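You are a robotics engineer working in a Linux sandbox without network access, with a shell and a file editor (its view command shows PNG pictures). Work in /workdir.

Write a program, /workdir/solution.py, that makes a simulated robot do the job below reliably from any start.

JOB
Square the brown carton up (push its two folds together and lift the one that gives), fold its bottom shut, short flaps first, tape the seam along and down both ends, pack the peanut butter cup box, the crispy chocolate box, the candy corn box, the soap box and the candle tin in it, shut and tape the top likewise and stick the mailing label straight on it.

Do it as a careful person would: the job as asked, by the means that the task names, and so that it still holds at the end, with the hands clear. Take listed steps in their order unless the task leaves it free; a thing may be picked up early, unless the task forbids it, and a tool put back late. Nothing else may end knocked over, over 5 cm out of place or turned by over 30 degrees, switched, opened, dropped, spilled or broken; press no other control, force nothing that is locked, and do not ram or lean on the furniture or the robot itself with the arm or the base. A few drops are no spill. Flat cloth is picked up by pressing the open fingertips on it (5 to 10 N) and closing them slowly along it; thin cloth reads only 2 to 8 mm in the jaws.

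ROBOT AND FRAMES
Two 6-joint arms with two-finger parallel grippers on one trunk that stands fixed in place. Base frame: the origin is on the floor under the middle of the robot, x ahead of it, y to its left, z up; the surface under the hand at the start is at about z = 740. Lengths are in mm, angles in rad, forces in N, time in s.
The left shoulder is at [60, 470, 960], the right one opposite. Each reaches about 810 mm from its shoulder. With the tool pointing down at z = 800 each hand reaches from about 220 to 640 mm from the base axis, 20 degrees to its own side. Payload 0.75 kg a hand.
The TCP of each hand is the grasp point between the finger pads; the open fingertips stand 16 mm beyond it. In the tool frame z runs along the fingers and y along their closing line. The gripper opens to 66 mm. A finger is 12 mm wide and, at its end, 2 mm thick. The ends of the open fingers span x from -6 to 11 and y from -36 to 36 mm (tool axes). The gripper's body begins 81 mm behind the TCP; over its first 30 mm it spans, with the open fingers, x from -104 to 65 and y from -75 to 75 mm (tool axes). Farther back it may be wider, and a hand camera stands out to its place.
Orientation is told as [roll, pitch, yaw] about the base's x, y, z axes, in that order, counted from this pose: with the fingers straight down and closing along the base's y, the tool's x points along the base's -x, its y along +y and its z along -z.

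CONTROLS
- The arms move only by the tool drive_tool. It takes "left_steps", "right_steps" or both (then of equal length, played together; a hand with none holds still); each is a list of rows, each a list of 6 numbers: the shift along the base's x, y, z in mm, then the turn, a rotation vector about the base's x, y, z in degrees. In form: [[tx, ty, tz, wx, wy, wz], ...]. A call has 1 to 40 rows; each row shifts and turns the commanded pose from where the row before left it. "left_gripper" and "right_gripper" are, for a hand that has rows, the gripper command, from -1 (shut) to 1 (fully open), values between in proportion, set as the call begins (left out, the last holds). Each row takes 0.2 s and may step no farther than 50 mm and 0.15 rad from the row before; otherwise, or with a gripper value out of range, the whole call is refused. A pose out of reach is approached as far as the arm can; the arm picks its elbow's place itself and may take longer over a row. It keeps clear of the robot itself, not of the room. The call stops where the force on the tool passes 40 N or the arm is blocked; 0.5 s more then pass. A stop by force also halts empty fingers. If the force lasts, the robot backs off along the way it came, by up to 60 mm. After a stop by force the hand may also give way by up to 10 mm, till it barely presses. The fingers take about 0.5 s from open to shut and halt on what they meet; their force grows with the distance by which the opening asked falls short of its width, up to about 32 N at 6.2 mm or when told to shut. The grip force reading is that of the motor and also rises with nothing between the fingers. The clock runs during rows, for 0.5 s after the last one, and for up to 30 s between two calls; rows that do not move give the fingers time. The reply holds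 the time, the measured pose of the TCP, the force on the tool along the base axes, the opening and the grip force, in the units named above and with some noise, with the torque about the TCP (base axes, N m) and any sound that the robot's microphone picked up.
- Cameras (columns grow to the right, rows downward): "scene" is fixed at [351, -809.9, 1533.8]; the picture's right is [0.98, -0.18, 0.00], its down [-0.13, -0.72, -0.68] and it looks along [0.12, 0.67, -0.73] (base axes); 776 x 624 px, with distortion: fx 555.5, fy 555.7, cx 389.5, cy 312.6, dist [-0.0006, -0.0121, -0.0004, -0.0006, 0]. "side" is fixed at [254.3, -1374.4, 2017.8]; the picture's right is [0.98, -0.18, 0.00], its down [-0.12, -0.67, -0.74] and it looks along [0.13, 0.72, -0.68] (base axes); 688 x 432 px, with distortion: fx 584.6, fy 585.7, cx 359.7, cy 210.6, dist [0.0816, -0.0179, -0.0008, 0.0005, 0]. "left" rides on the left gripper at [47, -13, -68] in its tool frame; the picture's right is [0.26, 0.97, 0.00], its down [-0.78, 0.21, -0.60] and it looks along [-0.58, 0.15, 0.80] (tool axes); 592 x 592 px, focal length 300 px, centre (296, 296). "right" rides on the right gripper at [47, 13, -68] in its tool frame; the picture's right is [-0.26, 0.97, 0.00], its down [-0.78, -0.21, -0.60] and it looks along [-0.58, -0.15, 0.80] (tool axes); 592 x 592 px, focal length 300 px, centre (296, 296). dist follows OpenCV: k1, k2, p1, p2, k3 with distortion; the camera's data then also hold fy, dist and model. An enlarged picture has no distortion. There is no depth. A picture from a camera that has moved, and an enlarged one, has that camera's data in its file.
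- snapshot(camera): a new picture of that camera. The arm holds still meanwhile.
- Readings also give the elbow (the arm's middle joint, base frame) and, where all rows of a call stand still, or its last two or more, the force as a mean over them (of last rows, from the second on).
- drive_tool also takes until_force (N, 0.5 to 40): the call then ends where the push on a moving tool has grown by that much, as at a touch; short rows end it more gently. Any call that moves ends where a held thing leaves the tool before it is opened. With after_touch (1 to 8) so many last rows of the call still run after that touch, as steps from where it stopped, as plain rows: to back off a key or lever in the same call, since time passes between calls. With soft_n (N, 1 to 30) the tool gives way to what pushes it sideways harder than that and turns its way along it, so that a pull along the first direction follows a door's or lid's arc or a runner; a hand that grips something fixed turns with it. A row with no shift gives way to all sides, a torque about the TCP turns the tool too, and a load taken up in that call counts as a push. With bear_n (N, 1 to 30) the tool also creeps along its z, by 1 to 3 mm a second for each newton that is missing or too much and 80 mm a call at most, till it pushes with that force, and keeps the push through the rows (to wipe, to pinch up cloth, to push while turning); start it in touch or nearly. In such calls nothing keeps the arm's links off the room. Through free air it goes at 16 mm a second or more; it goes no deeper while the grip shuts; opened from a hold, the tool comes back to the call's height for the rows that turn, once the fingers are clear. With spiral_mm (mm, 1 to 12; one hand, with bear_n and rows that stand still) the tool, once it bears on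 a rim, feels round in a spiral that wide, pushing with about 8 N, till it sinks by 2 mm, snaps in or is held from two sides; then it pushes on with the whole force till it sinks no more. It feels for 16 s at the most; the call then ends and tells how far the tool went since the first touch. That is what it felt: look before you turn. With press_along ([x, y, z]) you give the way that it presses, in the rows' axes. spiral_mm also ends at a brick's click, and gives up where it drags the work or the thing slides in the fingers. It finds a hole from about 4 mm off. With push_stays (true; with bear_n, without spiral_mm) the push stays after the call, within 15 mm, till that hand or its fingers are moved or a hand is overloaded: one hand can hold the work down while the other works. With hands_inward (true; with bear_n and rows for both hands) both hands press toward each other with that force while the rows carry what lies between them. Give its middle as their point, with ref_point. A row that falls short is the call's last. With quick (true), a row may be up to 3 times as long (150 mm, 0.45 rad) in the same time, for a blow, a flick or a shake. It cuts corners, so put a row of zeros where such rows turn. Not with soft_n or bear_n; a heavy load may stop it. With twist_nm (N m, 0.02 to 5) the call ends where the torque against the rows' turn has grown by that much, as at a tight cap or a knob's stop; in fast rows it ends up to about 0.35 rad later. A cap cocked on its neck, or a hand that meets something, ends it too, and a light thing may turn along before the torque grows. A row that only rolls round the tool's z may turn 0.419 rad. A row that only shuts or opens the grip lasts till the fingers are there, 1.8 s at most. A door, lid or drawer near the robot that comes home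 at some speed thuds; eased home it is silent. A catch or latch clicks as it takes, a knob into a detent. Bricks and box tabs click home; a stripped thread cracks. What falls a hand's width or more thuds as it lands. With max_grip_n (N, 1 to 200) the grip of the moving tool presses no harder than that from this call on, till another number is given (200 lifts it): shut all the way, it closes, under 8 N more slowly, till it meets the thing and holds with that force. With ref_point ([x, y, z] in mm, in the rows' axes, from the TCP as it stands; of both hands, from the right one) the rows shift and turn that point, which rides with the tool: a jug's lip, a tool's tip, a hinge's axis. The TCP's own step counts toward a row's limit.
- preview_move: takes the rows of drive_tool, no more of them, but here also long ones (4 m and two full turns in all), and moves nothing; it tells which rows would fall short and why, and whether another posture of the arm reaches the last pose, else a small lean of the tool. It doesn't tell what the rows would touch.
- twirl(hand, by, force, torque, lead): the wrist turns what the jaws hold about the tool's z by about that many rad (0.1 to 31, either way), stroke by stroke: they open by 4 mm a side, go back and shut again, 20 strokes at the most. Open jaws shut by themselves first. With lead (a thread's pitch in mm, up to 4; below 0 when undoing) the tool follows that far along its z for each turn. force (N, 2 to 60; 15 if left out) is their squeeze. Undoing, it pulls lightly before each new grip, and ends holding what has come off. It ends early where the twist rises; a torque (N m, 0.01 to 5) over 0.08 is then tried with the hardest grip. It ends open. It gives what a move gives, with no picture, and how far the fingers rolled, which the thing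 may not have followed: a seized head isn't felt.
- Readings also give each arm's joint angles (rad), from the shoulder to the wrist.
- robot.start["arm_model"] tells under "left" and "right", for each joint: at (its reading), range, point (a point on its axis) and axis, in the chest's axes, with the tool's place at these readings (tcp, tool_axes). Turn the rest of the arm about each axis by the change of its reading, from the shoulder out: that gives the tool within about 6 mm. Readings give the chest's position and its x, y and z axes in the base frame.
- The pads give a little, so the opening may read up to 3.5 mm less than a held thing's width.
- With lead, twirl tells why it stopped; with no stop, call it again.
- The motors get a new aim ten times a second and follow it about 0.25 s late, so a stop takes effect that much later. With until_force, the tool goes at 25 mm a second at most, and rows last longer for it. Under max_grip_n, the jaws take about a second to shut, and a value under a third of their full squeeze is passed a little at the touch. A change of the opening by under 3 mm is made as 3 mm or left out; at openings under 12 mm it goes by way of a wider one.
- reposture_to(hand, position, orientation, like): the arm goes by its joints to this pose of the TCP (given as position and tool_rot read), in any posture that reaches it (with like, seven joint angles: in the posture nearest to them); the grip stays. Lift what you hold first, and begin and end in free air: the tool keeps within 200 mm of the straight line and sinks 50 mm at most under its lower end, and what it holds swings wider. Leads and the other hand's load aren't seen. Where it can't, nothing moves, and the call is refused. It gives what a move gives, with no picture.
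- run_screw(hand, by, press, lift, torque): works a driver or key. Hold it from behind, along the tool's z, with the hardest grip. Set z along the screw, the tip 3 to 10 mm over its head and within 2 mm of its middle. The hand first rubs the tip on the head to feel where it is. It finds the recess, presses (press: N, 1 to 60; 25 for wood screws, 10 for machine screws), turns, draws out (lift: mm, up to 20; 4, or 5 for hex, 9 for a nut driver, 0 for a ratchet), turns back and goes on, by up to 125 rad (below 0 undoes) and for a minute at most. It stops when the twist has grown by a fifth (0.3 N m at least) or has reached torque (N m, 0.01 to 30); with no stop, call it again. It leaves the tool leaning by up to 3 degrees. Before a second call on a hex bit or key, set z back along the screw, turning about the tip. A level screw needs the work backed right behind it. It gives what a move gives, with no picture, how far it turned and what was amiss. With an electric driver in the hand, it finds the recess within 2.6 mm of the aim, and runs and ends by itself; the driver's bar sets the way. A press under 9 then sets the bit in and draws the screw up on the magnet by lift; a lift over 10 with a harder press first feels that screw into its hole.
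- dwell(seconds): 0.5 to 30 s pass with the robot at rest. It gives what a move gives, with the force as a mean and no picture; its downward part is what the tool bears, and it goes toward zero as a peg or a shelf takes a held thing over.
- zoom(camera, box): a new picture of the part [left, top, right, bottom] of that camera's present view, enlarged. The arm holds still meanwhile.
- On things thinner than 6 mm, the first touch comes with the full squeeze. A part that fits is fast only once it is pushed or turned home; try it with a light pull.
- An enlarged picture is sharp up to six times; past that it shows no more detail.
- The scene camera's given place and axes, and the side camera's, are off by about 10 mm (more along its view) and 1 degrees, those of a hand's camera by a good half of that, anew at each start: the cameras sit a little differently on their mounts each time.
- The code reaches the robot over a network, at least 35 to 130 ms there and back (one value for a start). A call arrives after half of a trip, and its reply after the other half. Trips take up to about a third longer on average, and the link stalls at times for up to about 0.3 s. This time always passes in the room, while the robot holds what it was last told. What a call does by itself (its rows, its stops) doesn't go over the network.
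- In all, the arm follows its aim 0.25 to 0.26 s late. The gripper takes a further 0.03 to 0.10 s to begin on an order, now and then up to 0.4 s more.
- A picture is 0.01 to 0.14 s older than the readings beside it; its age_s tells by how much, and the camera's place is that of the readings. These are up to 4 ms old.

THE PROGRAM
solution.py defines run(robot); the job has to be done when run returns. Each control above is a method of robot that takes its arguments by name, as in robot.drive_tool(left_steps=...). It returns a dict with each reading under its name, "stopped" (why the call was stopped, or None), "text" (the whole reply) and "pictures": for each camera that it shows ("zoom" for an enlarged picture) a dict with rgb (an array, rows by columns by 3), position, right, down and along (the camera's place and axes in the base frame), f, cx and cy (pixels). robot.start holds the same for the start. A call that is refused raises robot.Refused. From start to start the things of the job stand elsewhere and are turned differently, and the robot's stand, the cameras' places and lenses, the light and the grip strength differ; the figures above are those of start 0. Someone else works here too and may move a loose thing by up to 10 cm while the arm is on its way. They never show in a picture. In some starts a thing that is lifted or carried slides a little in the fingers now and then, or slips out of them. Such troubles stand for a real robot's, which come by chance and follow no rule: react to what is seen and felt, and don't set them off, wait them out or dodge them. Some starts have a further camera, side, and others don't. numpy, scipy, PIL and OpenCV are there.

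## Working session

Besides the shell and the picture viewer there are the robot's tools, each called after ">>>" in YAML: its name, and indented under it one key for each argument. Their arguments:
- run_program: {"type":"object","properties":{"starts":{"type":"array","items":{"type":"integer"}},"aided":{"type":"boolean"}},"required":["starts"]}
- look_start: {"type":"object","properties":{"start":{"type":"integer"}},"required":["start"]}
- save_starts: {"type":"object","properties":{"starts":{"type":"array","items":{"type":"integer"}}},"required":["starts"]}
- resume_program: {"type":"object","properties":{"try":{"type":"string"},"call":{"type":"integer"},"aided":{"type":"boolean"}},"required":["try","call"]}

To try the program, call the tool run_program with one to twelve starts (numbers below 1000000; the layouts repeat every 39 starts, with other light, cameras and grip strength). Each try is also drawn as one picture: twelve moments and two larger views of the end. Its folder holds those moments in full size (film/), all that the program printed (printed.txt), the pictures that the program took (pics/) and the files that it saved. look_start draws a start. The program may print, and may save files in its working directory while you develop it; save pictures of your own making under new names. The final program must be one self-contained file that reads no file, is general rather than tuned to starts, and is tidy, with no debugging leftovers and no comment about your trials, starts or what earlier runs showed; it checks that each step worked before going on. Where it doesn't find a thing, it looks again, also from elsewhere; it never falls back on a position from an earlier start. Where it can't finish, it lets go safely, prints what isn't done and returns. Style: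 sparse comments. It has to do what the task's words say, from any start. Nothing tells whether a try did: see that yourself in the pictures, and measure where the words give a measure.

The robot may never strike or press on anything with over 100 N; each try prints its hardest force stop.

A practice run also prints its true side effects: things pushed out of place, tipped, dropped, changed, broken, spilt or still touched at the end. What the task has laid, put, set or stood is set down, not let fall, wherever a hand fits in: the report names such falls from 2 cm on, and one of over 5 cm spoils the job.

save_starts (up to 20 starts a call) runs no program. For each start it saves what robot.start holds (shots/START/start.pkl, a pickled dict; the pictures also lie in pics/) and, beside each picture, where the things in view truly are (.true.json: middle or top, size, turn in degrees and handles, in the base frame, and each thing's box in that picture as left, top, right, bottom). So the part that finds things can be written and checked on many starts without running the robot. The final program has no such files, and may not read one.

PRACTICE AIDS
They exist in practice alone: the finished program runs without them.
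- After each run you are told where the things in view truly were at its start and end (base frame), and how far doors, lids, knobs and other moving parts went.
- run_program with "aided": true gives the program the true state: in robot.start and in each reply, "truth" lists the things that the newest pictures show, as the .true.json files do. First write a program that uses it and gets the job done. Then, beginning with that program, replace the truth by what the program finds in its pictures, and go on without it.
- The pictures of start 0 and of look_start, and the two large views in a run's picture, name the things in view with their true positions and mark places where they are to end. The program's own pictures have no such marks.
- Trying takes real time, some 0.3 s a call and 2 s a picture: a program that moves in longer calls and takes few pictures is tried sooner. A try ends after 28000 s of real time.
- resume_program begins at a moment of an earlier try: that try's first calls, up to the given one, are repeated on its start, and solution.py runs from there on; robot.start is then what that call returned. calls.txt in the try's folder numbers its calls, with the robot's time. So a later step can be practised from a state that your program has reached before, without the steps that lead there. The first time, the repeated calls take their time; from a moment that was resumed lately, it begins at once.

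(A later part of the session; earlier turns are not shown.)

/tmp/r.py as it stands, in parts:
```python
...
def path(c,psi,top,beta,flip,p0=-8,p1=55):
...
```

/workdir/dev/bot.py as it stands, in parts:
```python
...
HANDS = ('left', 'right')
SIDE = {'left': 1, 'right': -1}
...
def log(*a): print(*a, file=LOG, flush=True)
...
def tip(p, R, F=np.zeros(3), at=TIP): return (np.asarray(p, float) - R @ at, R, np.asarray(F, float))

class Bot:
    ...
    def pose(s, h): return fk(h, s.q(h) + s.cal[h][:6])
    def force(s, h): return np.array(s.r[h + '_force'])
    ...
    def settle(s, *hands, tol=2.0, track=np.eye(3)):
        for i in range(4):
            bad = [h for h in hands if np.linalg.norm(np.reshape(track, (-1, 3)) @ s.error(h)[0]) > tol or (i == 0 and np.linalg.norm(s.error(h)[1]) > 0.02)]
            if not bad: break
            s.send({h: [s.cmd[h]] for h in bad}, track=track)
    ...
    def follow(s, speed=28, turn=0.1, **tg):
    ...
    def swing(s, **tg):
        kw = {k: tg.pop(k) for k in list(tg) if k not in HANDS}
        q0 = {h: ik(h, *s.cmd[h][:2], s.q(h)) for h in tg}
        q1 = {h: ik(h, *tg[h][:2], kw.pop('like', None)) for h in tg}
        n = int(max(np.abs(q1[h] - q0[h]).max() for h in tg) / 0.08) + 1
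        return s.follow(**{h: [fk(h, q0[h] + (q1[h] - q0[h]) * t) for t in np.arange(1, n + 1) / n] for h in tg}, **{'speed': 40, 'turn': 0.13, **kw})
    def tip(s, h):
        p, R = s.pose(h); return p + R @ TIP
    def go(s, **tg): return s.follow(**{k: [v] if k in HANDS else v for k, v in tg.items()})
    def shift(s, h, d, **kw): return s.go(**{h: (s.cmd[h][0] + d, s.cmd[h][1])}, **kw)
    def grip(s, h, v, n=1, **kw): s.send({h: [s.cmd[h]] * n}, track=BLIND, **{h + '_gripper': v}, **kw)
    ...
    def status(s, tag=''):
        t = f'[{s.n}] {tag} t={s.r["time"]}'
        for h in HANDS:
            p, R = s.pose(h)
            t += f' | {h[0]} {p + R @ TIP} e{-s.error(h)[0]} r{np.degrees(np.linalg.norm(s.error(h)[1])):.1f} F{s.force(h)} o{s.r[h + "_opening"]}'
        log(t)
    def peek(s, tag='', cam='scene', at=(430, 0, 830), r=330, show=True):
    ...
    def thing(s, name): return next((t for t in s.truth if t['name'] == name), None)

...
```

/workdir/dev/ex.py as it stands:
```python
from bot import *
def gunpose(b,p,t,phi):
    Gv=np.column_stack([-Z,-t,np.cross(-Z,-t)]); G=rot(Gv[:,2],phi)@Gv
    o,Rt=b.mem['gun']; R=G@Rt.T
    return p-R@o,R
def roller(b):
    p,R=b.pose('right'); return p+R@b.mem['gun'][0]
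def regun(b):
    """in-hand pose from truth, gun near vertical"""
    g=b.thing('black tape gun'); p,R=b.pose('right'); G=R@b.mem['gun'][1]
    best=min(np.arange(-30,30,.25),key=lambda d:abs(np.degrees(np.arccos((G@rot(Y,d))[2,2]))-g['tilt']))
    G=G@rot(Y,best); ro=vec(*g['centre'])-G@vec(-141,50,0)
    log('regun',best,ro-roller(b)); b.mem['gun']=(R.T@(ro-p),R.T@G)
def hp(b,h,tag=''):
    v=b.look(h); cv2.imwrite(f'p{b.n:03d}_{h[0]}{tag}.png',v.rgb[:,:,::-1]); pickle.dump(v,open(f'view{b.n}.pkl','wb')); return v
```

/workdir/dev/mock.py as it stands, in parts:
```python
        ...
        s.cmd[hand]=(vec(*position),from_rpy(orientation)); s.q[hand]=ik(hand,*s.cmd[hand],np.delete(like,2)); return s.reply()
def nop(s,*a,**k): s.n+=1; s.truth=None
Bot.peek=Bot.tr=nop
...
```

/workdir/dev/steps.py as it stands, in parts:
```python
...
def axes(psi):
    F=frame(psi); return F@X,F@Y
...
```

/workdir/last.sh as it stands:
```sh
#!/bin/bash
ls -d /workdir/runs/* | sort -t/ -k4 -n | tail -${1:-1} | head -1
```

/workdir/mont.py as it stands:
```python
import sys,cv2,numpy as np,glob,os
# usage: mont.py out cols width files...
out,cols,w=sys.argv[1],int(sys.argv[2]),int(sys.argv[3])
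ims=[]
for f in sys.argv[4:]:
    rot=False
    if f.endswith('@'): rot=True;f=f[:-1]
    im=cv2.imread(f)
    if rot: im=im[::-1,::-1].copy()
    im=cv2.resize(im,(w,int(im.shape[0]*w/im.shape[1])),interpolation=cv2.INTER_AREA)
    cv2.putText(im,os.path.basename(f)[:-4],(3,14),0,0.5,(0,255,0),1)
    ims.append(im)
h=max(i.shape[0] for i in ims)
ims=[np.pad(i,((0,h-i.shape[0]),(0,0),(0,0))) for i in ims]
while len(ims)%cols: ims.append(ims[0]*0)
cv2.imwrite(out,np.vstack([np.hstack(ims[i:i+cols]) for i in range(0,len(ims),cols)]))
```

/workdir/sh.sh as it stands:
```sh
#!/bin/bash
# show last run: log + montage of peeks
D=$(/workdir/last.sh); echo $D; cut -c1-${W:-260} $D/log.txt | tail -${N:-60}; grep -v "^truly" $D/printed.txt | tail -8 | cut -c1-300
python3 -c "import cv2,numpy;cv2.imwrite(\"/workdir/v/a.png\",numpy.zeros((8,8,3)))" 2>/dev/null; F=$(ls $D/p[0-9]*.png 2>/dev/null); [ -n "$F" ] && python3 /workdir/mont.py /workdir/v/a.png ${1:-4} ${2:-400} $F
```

View /workdir/v/a.png

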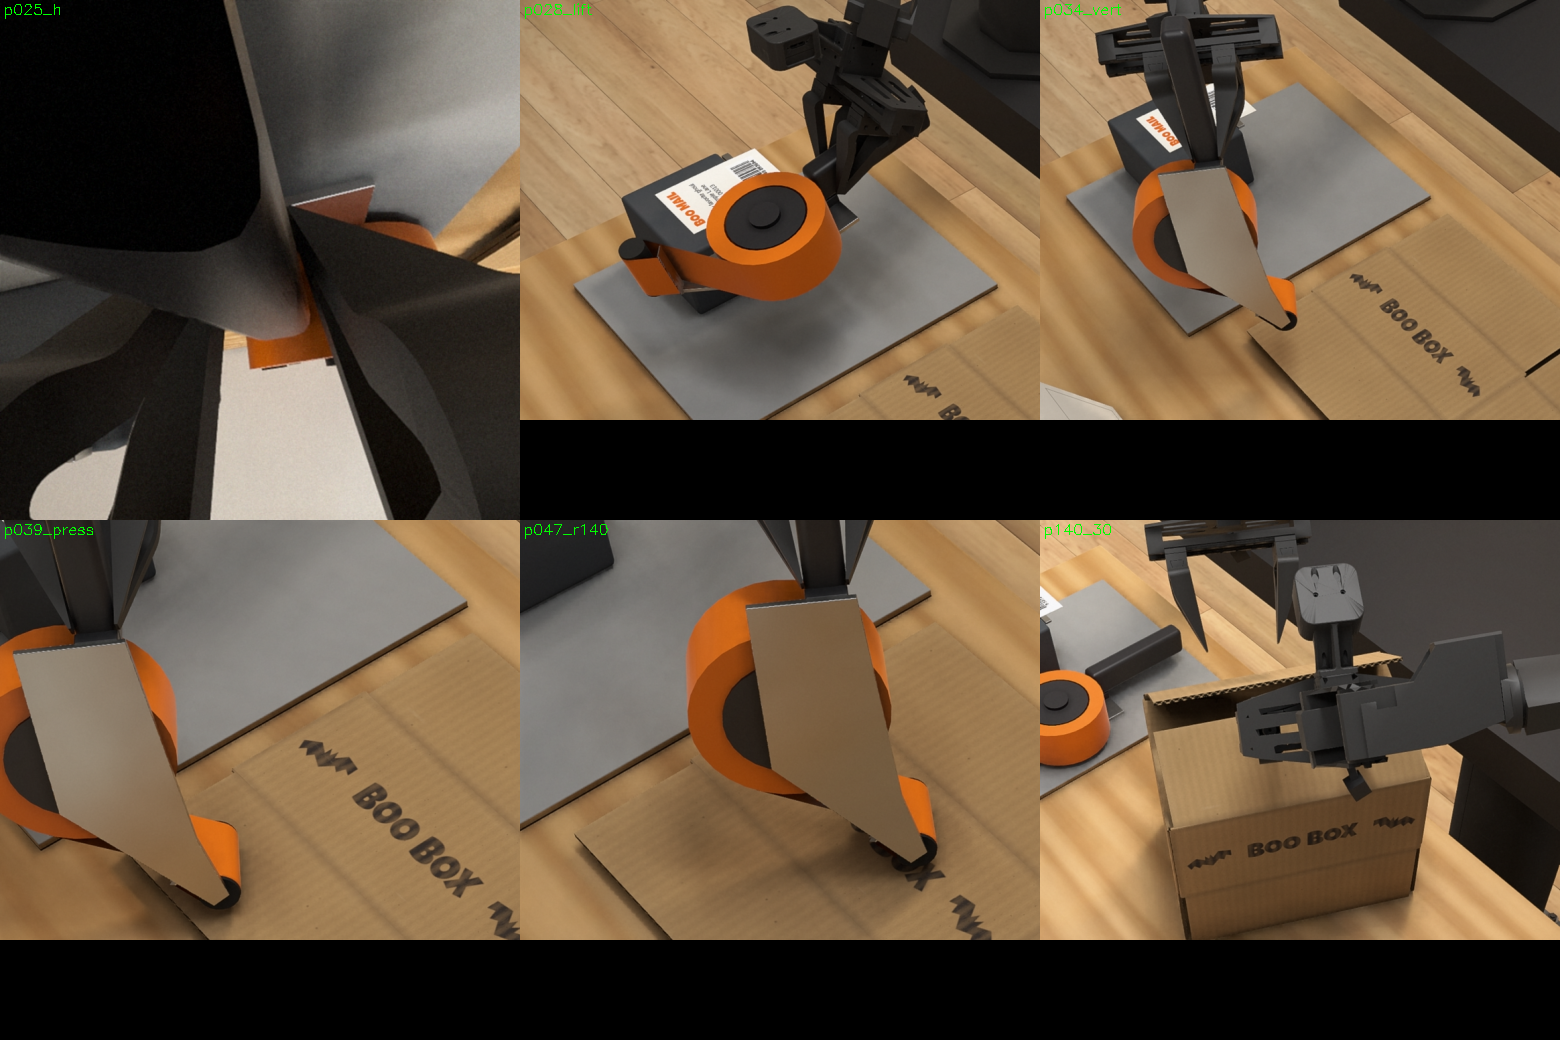

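```bash
cd /workdir; cat > solution.py <<'EOF'
import sys; sys.path.insert(0,'/workdir/dev')
from steps import *
def run(robot):
    b=Bot(robot,'028_start16',139); b.watch=['black tape gun','C']
    c=vec(406,-9,0); psi=64; n,t=axes(psi)
    ro=vec(599,-376,775)
    Rg=rot(Y,-31)@R0
    g=ro+vec(-186,33,-3)
    RL=aim(-t*0.5-Z*0.866,y=n)
    b.go(**{h:(b.cmd[h][0]+Z*60+SIDE[h]*n*30,b.cmd[h][1]) for h in HANDS})
    b.swing(right=(g-Rg[:,2]*130,Rg),left=tip(c+60*t+1030*Z,RL)); b.status()
    b.go(right=(g-Rg[:,2]*60,Rg),left=tip(c+60*t+985*Z,RL)); b.settle(*HANDS); b.status()
    b.go(left=tip(c+60*t+929*Z,RL,-5*Z),speed=6,track=[n,t]); b.status('straddle'); b.peek('straddle',at=(400,0,900),r=250)
    b.go(right=(g,Rg),speed=12); b.settle('right'); b.status('down')
    b.grip('right',-1,5); b.status('grip')
    p,R=b.pose('right'); b.mem['gun']=(R.T@(ro-p),R.T); b.mem['loadright']=(4.1,R.T@vec(60,15,0))
    b.shift('right',vec(0,0,120),speed=10); b.status('lift')
    A=c-123.5*t
    b.go(right=gunpose(b,A-70*t+875*Z,t,0),speed=15,turn=0.07); b.settle('right'); b.status('vert'); b.peek('vert',at=(520,-100,950),r=280)
    regun(b); b.mem['pointright']=b.mem['gun'][0]
    b.go(right=gunpose(b,A-35*t+870*Z,t,0),speed=8); b.settle('right'); b.status('near'); log(roller(b)); b.peek('near',at=(520,-100,950),r=280)
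EOF
python3 dev/mock.py
```

```text
mock ok 28
```

>>> resume_program:
  try: "028_start16"
  call: 139
  aided: true

```text
start 16: the program ran to its end; ended at 376 s after 23 calls; force stops 0; side effects: parcel gun is still touched; parcel back bottom is still touched; parcel front bottom is still touched; picture: runs/029_start16/film.png
truly, at the start (base frame, mm): brown carton middle [439.0, 75.0, 742.0], turned -90.0 degrees; peanut butter cup box middle [611.0, 437.0, 760.0], turned -6.0 degrees; brown carton inside top [394.0, 75.0, 828.0], turned -90.0 degrees; crispy chocolate box middle [601.0, 345.0, 759.0], turned -4.0 degrees; candy corn box middle [477.0, 452.0, 761.0], turned -9.0 degrees; soap box middle [472.0, 359.0, 761.0], turned -6.0 degrees; candle tin middle [384.0, 408.0, 764.0], turned -96.0 degrees; mailing label middle [464.0, -469.0, 821.0], turned -90.0 degrees; brown carton back bottom flap middle [345.0, -95.0, 752.0], turned to 0.0 degrees (shut 90.0, open 0.0); brown carton front bottom flap middle [345.0, 75.0, 742.0], turned to 0.0 degrees (shut 90.0, open 0.0); brown carton left bottom flap middle [349.0, 110.0, 749.0], turned to 0.0 degrees (shut 90.0, open 0.0); brown carton back wall middle [439.0, -95.0, 752.0], turned to 178.0 degrees (shut 90.0, open 0.0); brown carton right bottom flap middle [349.0, -130.0, 745.0], turned to -0.0 degrees (shut 90.0, open 0.0); brown carton left wall middle [439.0, 110.0, 749.0], turned to 2.0 degrees (shut 90.0, open 0.0); brown carton right wall middle [439.0, -130.0, 745.0], turned to 2.0 degrees (shut 90.0, open 0.0); brown carton back top flap middle [533.0, -95.0, 752.0], turned to 0.0 degrees (shut 90.0, open 0.0)
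truly, at the end (base frame, mm): brown carton middle [368.0, -87.0, 876.0], turned -26.0 degrees; peanut butter cup box middle [611.0, 437.0, 760.0], turned -6.0 degrees; brown carton inside top [406.0, -9.0, 921.0], turned -26.0 degrees; crispy chocolate box middle [601.0, 345.0, 759.0], turned -4.0 degrees; candy corn box middle [477.0, 452.0, 761.0], turned -9.0 degrees; soap box middle [472.0, 359.0, 761.0], turned -6.0 degrees; candle tin middle [384.0, 408.0, 764.0], turned -96.0 degrees; mailing label middle [464.0, -469.0, 821.0], turned -90.0 degrees; brown carton left bottom flap middle [336.0, 23.0, 915.0], turned to 100.4 degrees (shut 90.0, open 0.0); black tape gun middle [593.0, -100.0, 1010.0], turned -155.0 degrees; brown carton front bottom flap middle [387.0, -48.0, 927.0], turned to 90.1 degrees (shut 90.0, open 0.0); brown carton left wall middle [299.0, 43.0, 876.0], turned to 87.7 degrees (shut 90.0, open 0.0); brown carton back bottom flap middle [430.0, 28.0, 927.0], turned to 90.5 degrees (shut 90.0, open 0.0); brown carton back wall middle [449.0, 67.0, 876.0], turned to 92.3 degrees (shut 90.0, open 0.0); brown carton right bottom flap middle [481.0, -43.0, 916.0], turned to 99.9 degrees (shut 90.0, open 0.0); brown carton left top flap middle [299.0, 43.0, 786.0], turned to -0.0 degrees (shut 90.0, open 0.0)
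truly, parts that move: brown carton back bottom flap turns from 90 (shut) to 0 (open) degrees: 0 at the start, -1.3 to 90.5 on the way, 90.5 at the end; brown carton front bottom flap turns from 90 (shut) to 0 (open) degrees: 0 at the start, -1.2 to 90.5 on the way, 90.1 at the end; brown carton left bottom flap turns from 90 (shut) to 0 (open) degrees: 0 at the start, 0 to 100.7 on the way, 100.4 at the end; brown carton back wall turns from 90 (shut) to 0 (open) degrees: 178 at the start, 90.3 to 178 on the way, 92.3 at the end; brown carton right bottom flap turns from 90 (shut) to 0 (open) degrees: -0 at the start, -0 to 100.2 on the way, 99.9 at the end; brown carton left wall turns from 90 (shut) to 0 (open) degrees: 2 at the start, 2 to 89.7 on the way, 87.7 at the end; brown carton right wall turns from 90 (shut) to 0 (open) degrees: 2 at the start, 2 to 89.7 on the way, 87.7 at the end; brown carton back top flap turns from 90 (shut) to 0 (open) degrees: 0 at the start, 0 to 2 on the way, 2 at the end
```

```bash
cd /workdir; ./sh.sh 3 520
```

```text
/workdir/runs/029_start16
[139] resumed t=338.0 | l [413.   41.2 978.2] e[-7.1 -6.2  1.5] r0.5 F[ 4.6 -2.1 -1. ] o66.0 | r [395.5 -82.  974.9] e[-4.4  5.3 -1.8] r0.1 F[ 2.5  2.9 -0.4] o66.0
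[141]  t=345.8 | l [ 348.6   14.4 1032.9] e[-3.5 -2.9  2.9] r2.6 F[ 3.3 -4.8  0.8] o66.0 | r [ 348.5 -342.9  875.1] e[-2.4  0.1  7.4] r1.2 F[2.2 2.4 0. ] o66.0
[145]  t=349.7 | l [351.3  17.7 985.3] e[-0.8  0.4  0.3] r0.5 F[0.4 0.2 1.4] o66.0 | r [ 388.3 -341.7  807.4] e[ 1.4  1.3 -0.3] r0.3 F[-2.1 -0.5  1.9] o66.0
[146] straddle t=352.4 | l [350.4  19.3 932.4] e[-1.7  2.   3.4] r0.9 F[ 1.6 -1.8 10.8] o65.2 | r [ 388.4 -341.7  807.4] e[ 1.5  1.3 -0.2] r0.3 F[-1.7 -0.1  0.8] o66.0
      C [368.0, -87.0, 876.0] y-26.0 t90, back B=89, back wall=92, black tape gun [458.0, -326.0, 775.0] y0.0 t0, front B=89, left B=100, left wall=88, right B=100
[152] down t=357.7 | l [350.1  19.9 931.1] e[-2.   2.6  2.1] r0.9 F[ 0.2 -2.5 11. ] o65.2 | r [ 415.8 -343.2  755.9] e[-2.  -0.2 -0.3] r0.3 F[ 2.7  1.7 -2. ] o66.0
[153] grip t=359.4 | l [350.1  19.5 931.3] e[-1.9  2.2  2.3] r1.0 F[ 2.  -2.7 10.7] o65.2 | r [ 417.8 -343.2  756.3] e[ 0.  -0.2  0.1] r0.2 F[-4.4 -1.6  5.7] o21.8
[154] lift t=362.4 | l [350.4  19.6 931.4] e[-1.6  2.3  2.4] r0.9 F[ 0.3 -0.6 13.2] o65.2 | r [ 419.7 -343.1  874.7] e[ 1.9 -0.1 -1.5] r1.1 F[ 0.7  0.2 -8. ] o21.8
[158] vert t=372.5 | l [350.2  20.1 930.6] e[-1.9  2.8  1.6] r0.8 F[ 0.5 -0.4 11.6] o65.5 | r [ 617.5  -89.9 1055.5] e[-0.1  1.5 -0.7] r0.3 F[ 9.2  4.2 -2.6] o21.8
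      C [368.0, -87.0, 876.0] y-26.0 t90, back B=90, back wall=92, black tape gun [626.0, -112.0, 1012.0] y67.0 t98, front B=90, left B=100, left T=-0, left wall=88, right B=100
regun 8.25 [10.1 20.5 -2. ]
[161] near t=375.3 | l [350.2  20.1 930.6] e[-1.9  2.8  1.6] r0.8 F[ 0.3 -1.1 12. ] o65.5 | r [ 586.8  -73.  1052.2] e[-1.4 -1.1  0.6] r0.4 F[ 1.3  1.7 -5.3] o21.8
[547.  -79.6 870.6]
      C [368.0, -87.0, 876.0] y-26.0 t90, back B=90, back wall=92, black tape gun [593.0, -100.0, 1010.0] y-155.0 t89, front B=90, left B=100, left T=-0, left wall=88, right B=100
```

View /workdir/v/a.png

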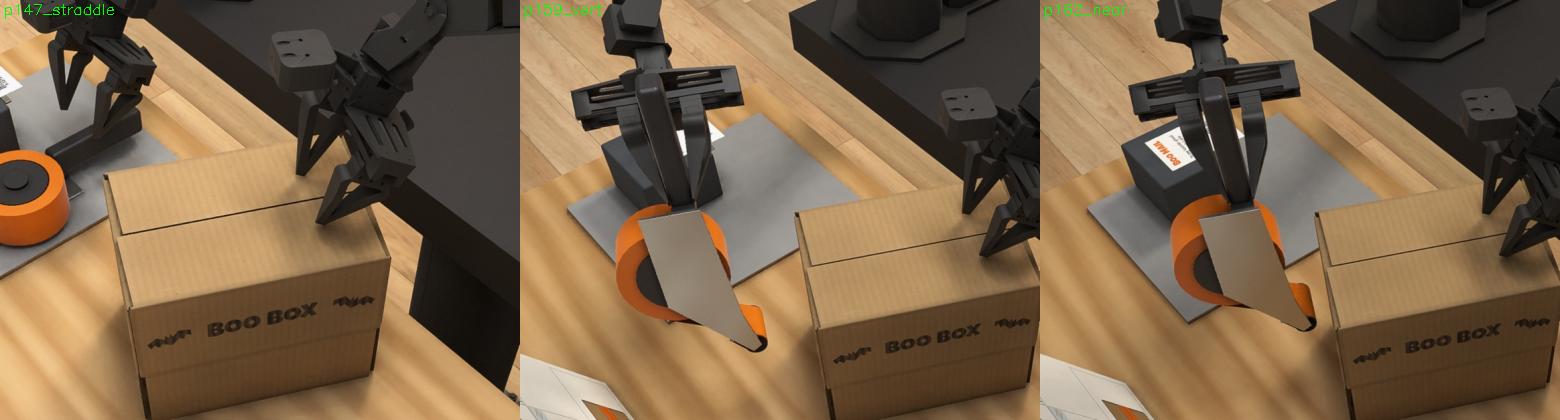

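```bash
cd /workdir; cat > solution.py <<'EOF'
import sys; sys.path.insert(0,'/workdir/dev')
from steps import *
def run(robot):
    b=Bot(robot,'029_start16',161); b.watch=['black tape gun','C']
    c=vec(406,-9,0); psi=64; n,t=axes(psi)
    A=c-123.5*t
    def G(s,z,phi,ft=0,fz=0): return (*gunpose(b,c+s*t+z*Z,t,phi),ft*t-fz*Z)
    def st(tag,at=None,r=130):
        b.status(tag); d=roller(b)-c; log('   roller t,n,z',vec(d@t,d@n,d[2])); b.peek(tag,at=roller(b) if at is None else at,r=r)
    b.go(right=G(-136,870,0,3),speed=4,track=[n,Z]); st('press')
    b.go(right=G(-136,895,0,3),speed=4,track=[n,Z]); st('up1')
    b.go(right=G(-136,925,0,3),speed=4,track=[n,Z]); st('up2')
    b.follow(right=[G(-123.5-12.5*np.cos(a),929+12.5*np.sin(a),0,3*np.cos(a),4*np.sin(a)) for a in np.linspace(0,np.pi/2,6)],speed=4,track=[n]); st('corner')
    b.go(right=G(-90,941.5,0,0,5),speed=5,track=[n,t]); st('top1')
    b.go(right=G(-50,941.5,0,0,5),speed=5,track=[n,t]); st('top2')
EOF
python3 dev/mock.py
```

```text
mock ok 13
```

>>> resume_program:
  try: "029_start16"
  call: 161
  aided: true

```text
start 16: the program ran to its end; ended at 389 s after 12 calls; force stops 0; side effects: parcel gun is still touched; parcel back bottom is still touched; parcel front bottom is still touched; picture: runs/030_start16/film.png
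truly, at the start (base frame, mm): brown carton middle [439.0, 75.0, 742.0], turned -90.0 degrees; peanut butter cup box middle [611.0, 437.0, 760.0], turned -6.0 degrees; brown carton inside top [394.0, 75.0, 828.0], turned -90.0 degrees; crispy chocolate box middle [601.0, 345.0, 759.0], turned -4.0 degrees; candy corn box middle [477.0, 452.0, 761.0], turned -9.0 degrees; soap box middle [472.0, 359.0, 761.0], turned -6.0 degrees; candle tin middle [384.0, 408.0, 764.0], turned -96.0 degrees; mailing label middle [464.0, -469.0, 821.0], turned -90.0 degrees; brown carton back bottom flap middle [345.0, -95.0, 752.0], turned to 0.0 degrees (shut 90.0, open 0.0); brown carton front bottom flap middle [345.0, 75.0, 742.0], turned to 0.0 degrees (shut 90.0, open 0.0); brown carton left bottom flap middle [349.0, 110.0, 749.0], turned to 0.0 degrees (shut 90.0, open 0.0); brown carton back wall middle [439.0, -95.0, 752.0], turned to 178.0 degrees (shut 90.0, open 0.0); brown carton right bottom flap middle [349.0, -130.0, 745.0], turned to -0.0 degrees (shut 90.0, open 0.0); brown carton left wall middle [439.0, 110.0, 749.0], turned to 2.0 degrees (shut 90.0, open 0.0); brown carton right wall middle [439.0, -130.0, 745.0], turned to 2.0 degrees (shut 90.0, open 0.0); brown carton back top flap middle [533.0, -95.0, 752.0], turned to 0.0 degrees (shut 90.0, open 0.0)
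truly, at the end (base frame, mm): brown carton middle [364.0, -89.0, 877.0], turned -26.0 degrees; peanut butter cup box middle [611.0, 437.0, 760.0], turned -6.0 degrees; brown carton inside top [402.0, -11.0, 921.0], turned -26.0 degrees; crispy chocolate box middle [601.0, 345.0, 759.0], turned -4.0 degrees; candy corn box middle [477.0, 452.0, 761.0], turned -9.0 degrees; soap box middle [472.0, 359.0, 761.0], turned -6.0 degrees; candle tin middle [384.0, 408.0, 764.0], turned -96.0 degrees; mailing label middle [464.0, -469.0, 821.0], turned -90.0 degrees; brown carton left bottom flap middle [333.0, 21.0, 916.0], turned to 100.3 degrees (shut 90.0, open 0.0); black tape gun middle [529.0, -67.0, 1066.0], turned -37.0 degrees; brown carton front bottom flap middle [383.0, -50.0, 927.0], turned to 90.4 degrees (shut 90.0, open 0.0); brown carton left wall middle [296.0, 41.0, 876.0], turned to 87.7 degrees (shut 90.0, open 0.0); brown carton back bottom flap middle [427.0, 25.0, 927.0], turned to 90.5 degrees (shut 90.0, open 0.0); brown carton back wall middle [447.0, 64.0, 877.0], turned to 92.3 degrees (shut 90.0, open 0.0); brown carton right bottom flap middle [477.0, -46.0, 917.0], turned to 99.9 degrees (shut 90.0, open 0.0); brown carton left top flap middle [297.0, 41.0, 786.0], turned to -0.0 degrees (shut 90.0, open 0.0)
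truly, parts that move: brown carton back bottom flap turns from 90 (shut) to 0 (open) degrees: 0 at the start, 0 to 90.5 on the way, 90.5 at the end; brown carton front bottom flap turns from 90 (shut) to 0 (open) degrees: 0 at the start, 0 to 90.4 on the way, 90.4 at the end; brown carton left bottom flap turns from 90 (shut) to 0 (open) degrees: 0 at the start, 0 to 100.4 on the way, 100.3 at the end; brown carton back wall turns from 90 (shut) to 0 (open) degrees: 178 at the start, 92.3 to 178 on the way, 92.3 at the end; brown carton right bottom flap turns from 90 (shut) to 0 (open) degrees: -0 at the start, -0 to 100 on the way, 99.9 at the end; brown carton left wall turns from 90 (shut) to 0 (open) degrees: 2 at the start, 2 to 87.7 on the way, 87.7 at the end; brown carton right wall turns from 90 (shut) to 0 (open) degrees: 2 at the start, 2 to 87.7 on the way, 87.7 at the end; brown carton back top flap turns from 90 (shut) to 0 (open) degrees: 0 at the start, 0 to 2 on the way, 2 at the end
```

```bash
cd /workdir; ./sh.sh 3 520
```

```text
/workdir/runs/030_start16
[161] resumed t=375.3 | l [350.2  20.1 930.6] e[-1.9  2.8  1.6] r0.8 F[ 0.9  0.4 11.6] o65.5 | r [ 586.8  -73.  1052.2] e[-1.4 -1.1  0.6] r0.4 F[ 1.2  0.2 -5.5] o21.8
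[162] press t=377.4 | l [350.2  20.1 930.6] e[-1.9  2.8  1.6] r0.8 F[ 0.4 -0.1 12.8] o65.5 | r [ 567.   -61.4 1057.7] e[-1.5  6.5  6.1] r1.7 F[ 8.4  0.  -4.8] o22.0
   roller t,n,z [-131.8    5.2  876.1]
      C [368.0, -87.0, 876.0] y-26.0 t90, back B=90, back wall=92, black tape gun [575.0, -88.0, 1015.0] y18.0 t91, front B=90, left B=100, left T=-0, left wall=88, right B=100
SOUND 164 heard rip
[164] up1 t=379.6 | l [350.2  20.1 930.6] e[-1.9  2.8  1.6] r0.9 F[-0.5  0.2 12.2] o65.5 | r [ 560.5  -60.8 1078.4] e[-7.4  5.7  1.7] r2.5 F[-0.7 -4.7 -7.6] o22.5
   roller t,n,z [-126.9    1.9  896.7]
      C [368.0, -87.0, 876.0] y-26.0 t90, back B=90, back wall=92, black tape gun [570.0, -87.0, 1037.0] y7.0 t92, front B=90, left B=100, left T=-0, left wall=88, right B=100
SOUND 166 heard rip
[166] up2 t=382.1 | l [350.2  20.1 930.6] e[-1.9  2.8  1.6] r0.9 F[ 0.4 -0.9 11.4] o65.5 | r [ 557.7  -61.3 1114.4] e[-9.   6.9  7.4] r3.0 F[-1.9 -5.4 -6. ] o22.5
   roller t,n,z [-124.9    2.3  932.4]
      C [368.0, -87.0, 876.0] y-26.0 t90, back B=90, back wall=92, black tape gun [568.0, -87.0, 1072.0] y12.0 t92, front B=90, left B=100, left T=-0, left wall=88, right B=100
[168] corner t=384.1 | l [350.2  20.1 930.6] e[-1.9  2.8  1.6] r0.9 F[-0.2 -0.5 10.8] o65.5 | r [ 559.2  -67.2 1098.7] e[  5.3 -19.6 -24.4] r3.1 F[10.4  5.7 -1.2] o22.0
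   roller t,n,z [-136.9  -15.3  917.1]
      C [368.0, -87.0, 876.0] y-26.0 t90, back B=90, back wall=92, black tape gun [568.0, -96.0, 1058.0] y-23.0 t90, front B=90, left B=100, left T=-0, left wall=88, right B=100
[170] top1 t=386.3 | l [350.2  20.1 930.6] e[-1.9  2.8  1.6] r0.9 F[-0.1 -0.3 11.6] o65.5 | r [ 548.5  -60.7 1097.7] e[ 31.8 -33.2 -26.2] r5.7 F[12.3  4.3 -1. ] o22.0
   roller t,n,z [-133.1  -15.9  915.3]
      C [368.0, -87.0, 876.0] y-26.0 t90, back B=90, back wall=92, black tape gun [558.0, -90.0, 1058.0] y-31.0 t90, front B=90, left B=100, left T=-0, left wall=88, right B=100
[172] top2 t=388.7 | l [347.   18.1 930.6] e[-5.   0.8  1.6] r0.5 F[-2.2  1.1 13.6] o65.5 | r [ 508.8  -32.1 1098.3] e[ 41.3 -32.  -25.9] r10.5 F[14.9  2.7 -1.7] o24.8
   roller t,n,z [-101.2  -10.7  915.6]
      C [364.0, -89.0, 877.0] y-26.0 t90, back B=90, back wall=92, black tape gun [529.0, -67.0, 1066.0] y-37.0 t84, front B=90, left B=100, left T=-0, left wall=88, right B=100
```

View /workdir/v/a.png

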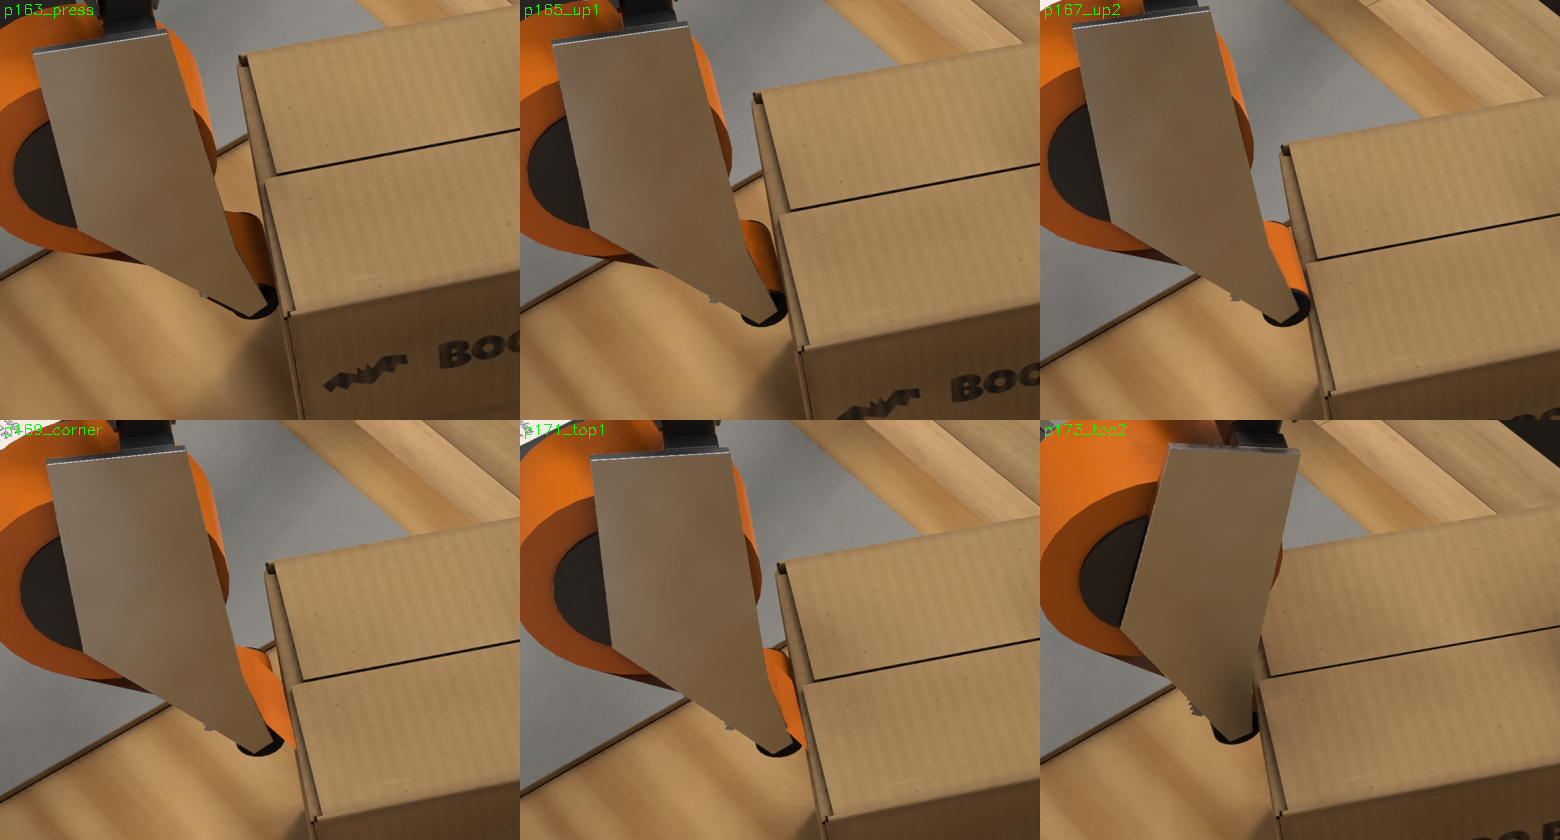

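```bash
cd /workdir; cat >> dev/steps.py <<'EOF'
class Taper:
    def __init__(s,b,c,psi): s.b=b; s.c=vec(c[0],c[1],0); s.n,s.t=axes(psi)
    def G(s,u,z,phi,ft=0,fz=0): return (*gunpose(s.b,s.c+u*s.t+z*Z,s.t,phi),ft*s.t-fz*Z)
    def st(s,tag,at=None,r=130,cam='scene'):
        b=s.b; b.status(tag); d=roller(b)-s.c; G=b.pose('right')[1]@b.mem['gun'][1]; F=b.force('right')
        b.peek(tag,at=roller(b) if at is None else at,r=r,cam=cam,show=False); g=b.thing('black tape gun'); C=b.thing('brown carton')
        e=(vec(*g['centre'])-s.c-G@vec(-141,50,0)) if g else np.zeros(3)
        log('   roller t,n,z',vec(d@s.t,d@s.n,d[2]),'phi %.1f'%np.degrees(np.arctan2(-G[:,0]@s.t,-G[2,0])),'via truth',vec(e@s.t,e@s.n,e[2]),'Ft %.1f'%(F@s.t),C and (C['centre'],C['yaw'],C['tilt']),
            [round(x['now']) for x in b.truth if x['name'] in('brown carton back bottom flap','brown carton front bottom flap')])
EOF
cat > solution.py <<'EOF'
import sys; sys.path.insert(0,'/workdir/dev')
from steps import *
def run(robot):
    b=Bot(robot,'030_start16',166); b.watch=['black tape gun','C']
    T=Taper(b,(406,-9),64); G,st,n,t=T.G,T.st,T.n,T.t
    b.go(right=G(-134,946,0,0),speed=4,track=[n,Z]); st('above')
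    b.go(right=G(-112,946,0,0),speed=4,track=[n,Z]); st('over')
    b.go(right=G(-105,941.5,0,0,2),speed=4,track=[n]); st('down')
    b.go(right=G(-80,941.5,0,0,4),speed=4,track=[n]); st('top1')
    b.go(right=G(-50,941.5,0,0,4),speed=4,track=[n]); st('top2')
    b.go(right=G(-20,941.5,0,0,4),speed=4,track=[n]); st('top3')
EOF
python3 dev/mock.py 2>&1 | tail -3
```

```text
    def thing(s, name): return next((t for t in s.truth if t['name'] == name), None)
                                                ^^^^^^^
TypeError: 'NoneType' object is not iterable
```

>>> resume_program:
  try: "030_start16"
  call: 166
  aided: true

```text
start 16: the program ran to its end; ended at 395 s after 12 calls; force stops 0; side effects: parcel gun is still touched; parcel back bottom is still touched; parcel front bottom is still touched; picture: runs/031_start16/film.png
truly, at the start (base frame, mm): brown carton middle [439.0, 75.0, 742.0], turned -90.0 degrees; peanut butter cup box middle [611.0, 437.0, 760.0], turned -6.0 degrees; brown carton inside top [394.0, 75.0, 828.0], turned -90.0 degrees; crispy chocolate box middle [601.0, 345.0, 759.0], turned -4.0 degrees; candy corn box middle [477.0, 452.0, 761.0], turned -9.0 degrees; soap box middle [472.0, 359.0, 761.0], turned -6.0 degrees; candle tin middle [384.0, 408.0, 764.0], turned -96.0 degrees; mailing label middle [464.0, -469.0, 821.0], turned -90.0 degrees; brown carton back bottom flap middle [345.0, -95.0, 752.0], turned to 0.0 degrees (shut 90.0, open 0.0); brown carton front bottom flap middle [345.0, 75.0, 742.0], turned to 0.0 degrees (shut 90.0, open 0.0); brown carton left bottom flap middle [349.0, 110.0, 749.0], turned to 0.0 degrees (shut 90.0, open 0.0); brown carton back wall middle [439.0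, -95.0, 752.0], turned to 178.0 degrees (shut 90.0, open 0.0); brown carton right bottom flap middle [349.0, -130.0, 745.0], turned to -0.0 degrees (shut 90.0, open 0.0); brown carton left wall middle [439.0, 110.0, 749.0], turned to 2.0 degrees (shut 90.0, open 0.0); brown carton right wall middle [439.0, -130.0, 745.0], turned to 2.0 degrees (shut 90.0, open 0.0); brown carton back top flap middle [533.0, -95.0, 752.0], turned to 0.0 degrees (shut 90.0, open 0.0)
truly, at the end (base frame, mm): brown carton middle [368.0, -87.0, 876.0], turned -26.0 degrees; peanut butter cup box middle [611.0, 437.0, 760.0], turned -6.0 degrees; brown carton inside top [405.0, -9.0, 921.0], turned -26.0 degrees; crispy chocolate box middle [601.0, 345.0, 759.0], turned -4.0 degrees; candy corn box middle [477.0, 452.0, 761.0], turned -9.0 degrees; soap box middle [472.0, 359.0, 761.0], turned -6.0 degrees; candle tin middle [384.0, 408.0, 764.0], turned -96.0 degrees; mailing label middle [464.0, -469.0, 821.0], turned -90.0 degrees; brown carton left bottom flap middle [336.0, 23.0, 915.0], turned to 100.3 degrees (shut 90.0, open 0.0); black tape gun middle [482.0, -43.0, 1085.0], turned -20.0 degrees; brown carton front bottom flap middle [387.0, -48.0, 927.0], turned to 90.5 degrees (shut 90.0, open 0.0); brown carton left wall middle [299.0, 43.0, 876.0], turned to 87.7 degrees (shut 90.0, open 0.0); brown carton back bottom flap middle [430.0, 28.0, 927.0], turned to 90.5 degrees (shut 90.0, open 0.0); brown carton back wall middle [449.0, 67.0, 876.0], turned to 92.3 degrees (shut 90.0, open 0.0); brown carton right bottom flap middle [481.0, -43.0, 916.0], turned to 99.9 degrees (shut 90.0, open 0.0); brown carton left top flap middle [299.0, 43.0, 786.0], turned to -0.0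 degrees (shut 90.0, open 0.0)
truly, parts that move: brown carton back bottom flap turns from 90 (shut) to 0 (open) degrees: 0 at the start, 0 to 90.5 on the way, 90.5 at the end; brown carton front bottom flap turns from 90 (shut) to 0 (open) degrees: 0 at the start, 0 to 90.5 on the way, 90.5 at the end; brown carton left bottom flap turns from 90 (shut) to 0 (open) degrees: 0 at the start, 0 to 100.4 on the way, 100.3 at the end; brown carton back wall turns from 90 (shut) to 0 (open) degrees: 178 at the start, 92.3 to 178 on the way, 92.3 at the end; brown carton right bottom flap turns from 90 (shut) to 0 (open) degrees: -0 at the start, -0 to 99.9 on the way, 99.9 at the end; brown carton left wall turns from 90 (shut) to 0 (open) degrees: 2 at the start, 2 to 87.7 on the way, 87.7 at the end; brown carton right wall turns from 90 (shut) to 0 (open) degrees: 2 at the start, 2 to 2 on the way, 2 at the end; brown carton back top flap turns from 90 (shut) to 0 (open) degrees: 0 at the start, 0 to 0 on the way, 0 at the end
```

```bash
cd /workdir; ./sh.sh 3 520
```

```text
/workdir/runs/031_start16
[166] resumed t=382.1 | l [350.2  20.1 930.6] e[-1.9  2.8  1.6] r0.9 F[ 1.1  0.7 11.7] o65.5 | r [ 557.7  -61.3 1114.4] e[-9.   6.9  7.4] r3.0 F[-3.  -6.5 -6.1] o22.5
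[167] above t=383.9 | l [350.2  20.1 930.6] e[-1.9  2.8  1.6] r0.9 F[ 1.6 -1.6 11.4] o65.5 | r [ 560.6  -65.6 1124. ] e[-3.1 -3.9 -4.1] r0.8 F[-7.7 -4.4 -8.3] o21.8
   roller t,n,z [-133.    -4.8  941.9] phi 0.5 via truth [-134.2   -3.   940.5] Ft 5.0 ([368.0, -87.0, 876.0], -26.0, 90) [90, 90]
[169] over t=385.9 | l [350.2  20.1 930.6] e[-1.9  2.8  1.6] r0.8 F[ 0.8 -0.5 12. ] o65.5 | r [ 550.8  -59.1 1125.4] e[ 9.4 -7.3 -3.2] r1.5 F[9.8 4.5 0.8] o21.8
   roller t,n,z [-123.7   -2.4  942.8] phi 1.4 via truth [-124.2   -0.1  940.8] Ft -6.8 ([368.0, -87.0, 876.0], -26.0, 90) [90, 90]
SOUND 171 heard rip
[171] down t=387.3 | l [350.2  20.1 930.6] e[-1.9  2.8  1.6] r0.8 F[ 1.2 -1.9 10.7] o65.5 | r [ 546.1  -56.6 1126.2] e[ 14.7 -10.1   1.5] r2.7 F[8.4 4.8 2.9] o21.8
   roller t,n,z [-122.6   -2.7  943. ] phi 2.7 via truth [-124.3   -1.   940.8] Ft -5.4 ([368.0, -87.0, 876.0], -26.0, 90) [90, 90]
[173] top1 t=389.6 | l [349.7  19.9 930.6] e[-2.3  2.6  1.6] r0.6 F[ 0.4 -1.8  9.7] o65.8 | r [ 523.6  -45.3 1126.2] e[ 15.1 -11.9   1.6] r3.1 F[5.3 3.  4.8] o21.8
   roller t,n,z [-98.8  -4.1 943.1] phi 3.1 via truth [-98.6  -2.1 941.5] Ft -3.4 ([368.0, -87.0, 876.0], -26.0, 90) [90, 90]
SOUND 175 heard rip, rip
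[175] top2 t=392.0 | l [350.   20.  930.8] e[-2.1  2.7  1.8] r0.5 F[ 0.6 -1.2 10.9] o65.8 | r [ 498.   -30.1 1126.7] e[ 16.5 -10.9   2.1] r3.3 F[6.7 4.2 5.4] o21.8
   roller t,n,z [-69.6  -2.6 943.6] phi 3.3 via truth [-70.4  -1.1 941.4] Ft -4.2 ([368.0, -87.0, 876.0], -26.0, 90) [90, 90]
SOUND 177 heard rip
[177] top3 t=394.5 | l [350.   20.  930.8] e[-2.1  2.7  1.8] r0.5 F[-0.7 -0.1 12.4] o65.8 | r [ 472.3  -15.4 1127. ] e[19.1 -8.9  2.1] r3.6 F[5.1 3.7 4.6] o21.8
   roller t,n,z [-41.1   0.4 943.6] phi 3.6 via truth [-42.1   2.1 941.2] Ft -3.0 ([368.0, -87.0, 876.0], -26.0, 90) [90, 90]
```

View /workdir/v/a.png

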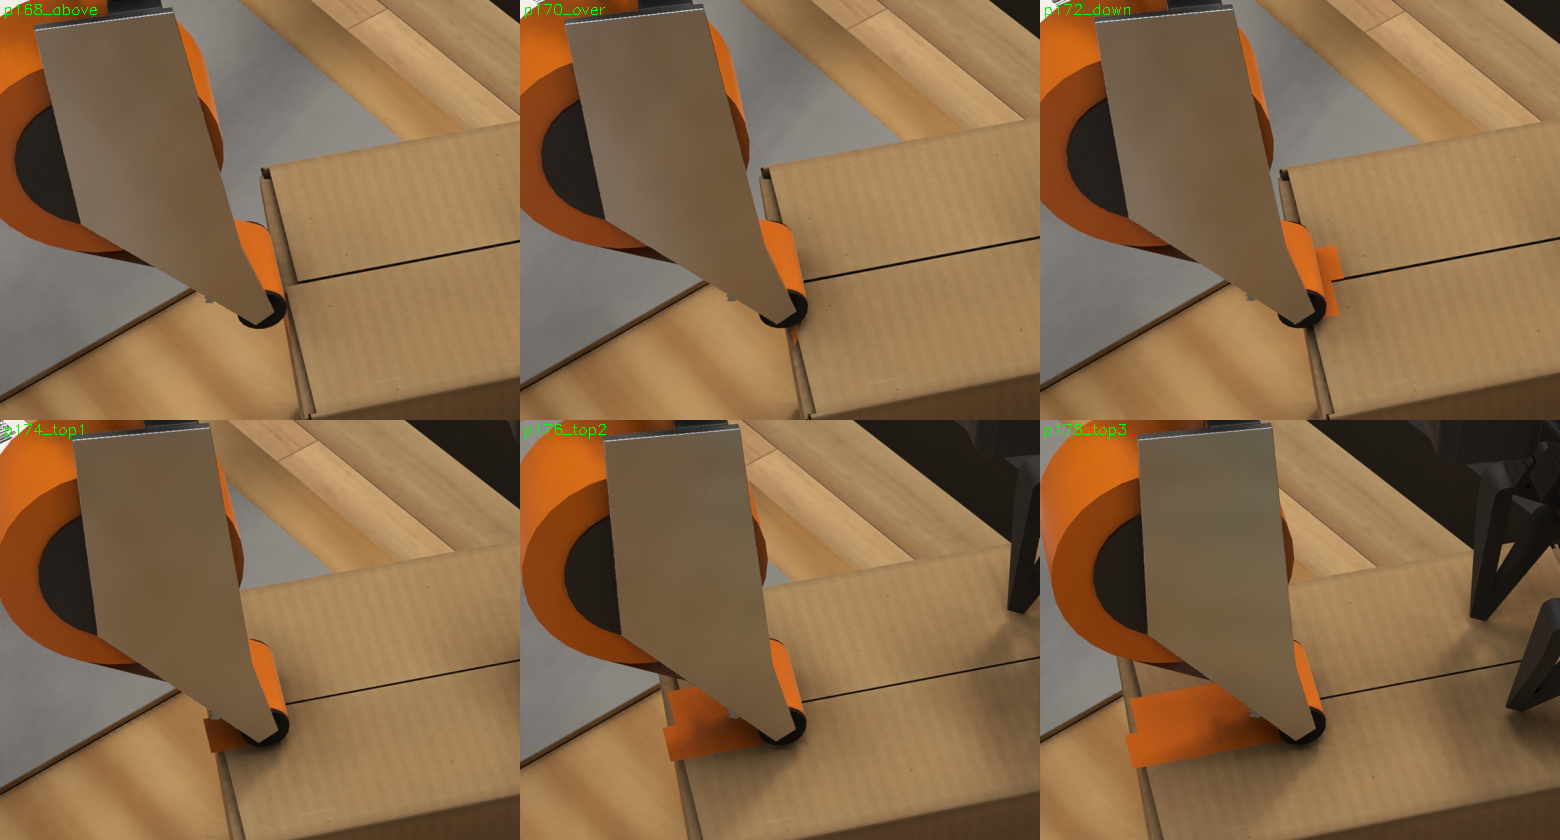

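```bash
cd /workdir; python3 - <<'EOF'
import re
s=open('dev/mock.py').read()
s=s.replace("def nop(s,*a,**k): s.n+=1; s.truth=None","def nop(s,*a,**k): s.n+=1; s.truth=[]")
open('dev/mock.py','w').write(s)
EOF
ls shots/16/pics
cat > solution.py <<'EOF'
import sys; sys.path.insert(0,'/workdir/dev')
from steps import *
def run(robot):
    b=Bot(robot,'031_start16',177); b.watch=['black tape gun','C']
    T=Taper(b,(406,-9),64); G,st,n,t,c=T.G,T.st,T.n,T.t,T.c
    RL=aim(-n*np.sin(.7)-Z*np.cos(.7),y=-t)
    b.go(left=(b.cmd['left'][0]+Z*30+t*30,b.cmd['left'][1])); 
    b.go(left=tip(c+68*n+40*t+960*Z,RL)); b.go(left=tip(c+68*n+945*Z,RL)); b.settle('left')
    b.go(left=tip(c+68*n+929*Z,RL,-5*Z),speed=6,track=[n,t]); st('held',r=200)
    b.go(right=G(60,941.5,0,0,4),speed=6,track=[n]); st('top4',r=200)
    b.go(right=G(125,941.5,30,0,3),speed=6,turn=.04,track=[n]); st('top5',r=200)
    b.go(right=G(135,941.5,45,0,1),speed=4,turn=.04,track=[n]); st('top6',r=200)
EOF
python3 dev/mock.py -v 2>&1 | tail -12
```

```text
000_left.json
000_left.png
000_left.true.json
000_right.json
000_right.png
000_right.true.json
000_scene.json
000_scene.png
000_scene.true.json
000_side.json
000_side.png
000_side.true.json
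    b.go(right=G(125,941.5,30,0,3),speed=6,turn=.04,track=[n]); st('top5',r=200)
    ~~~~^^^^^^^^^^^^^^^^^^^^^^^^^^^^^^^^^^^^^^^^^^^^^^^^^^^^^^
  File "/workdir/dev/bot.py", line 129, in go
    def go(s, **tg): return s.follow(**{k: [v] if k in HANDS else v for k, v in tg.items()})
                            ~~~~~~~~^^^^^^^^^^^^^^^^^^^^^^^^^^^^^^^^^^^^^^^^^^^^^^^^^^^^^^^^
  File "/workdir/dev/bot.py", line 118, in follow
    s.send({h: v[i:i + 40] for h, v in paths.items()}, **kw)
    ~~~~~~^^^^^^^^^^^^^^^^^^^^^^^^^^^^^^^^^^^^^^^^^^^^^^^^^^
  File "/workdir/dev/bot.py", line 81, in send
    if margin(q) < 0: raise RuntimeError(f'{h} cannot reach {p} {R[:,2]} {q}')
                      ^^^^^^^^^^^^^^^^^^^^^^^^^^^^^^^^^^^^^^^^^^^^^^^^^^^^^^^^
RuntimeError: right cannot reach [ 342.6   30.  1127.8] [ 0.4  0.7 -0.6] [ 1.1  0.2  1.3 -0.1  0.7  3.1]
```

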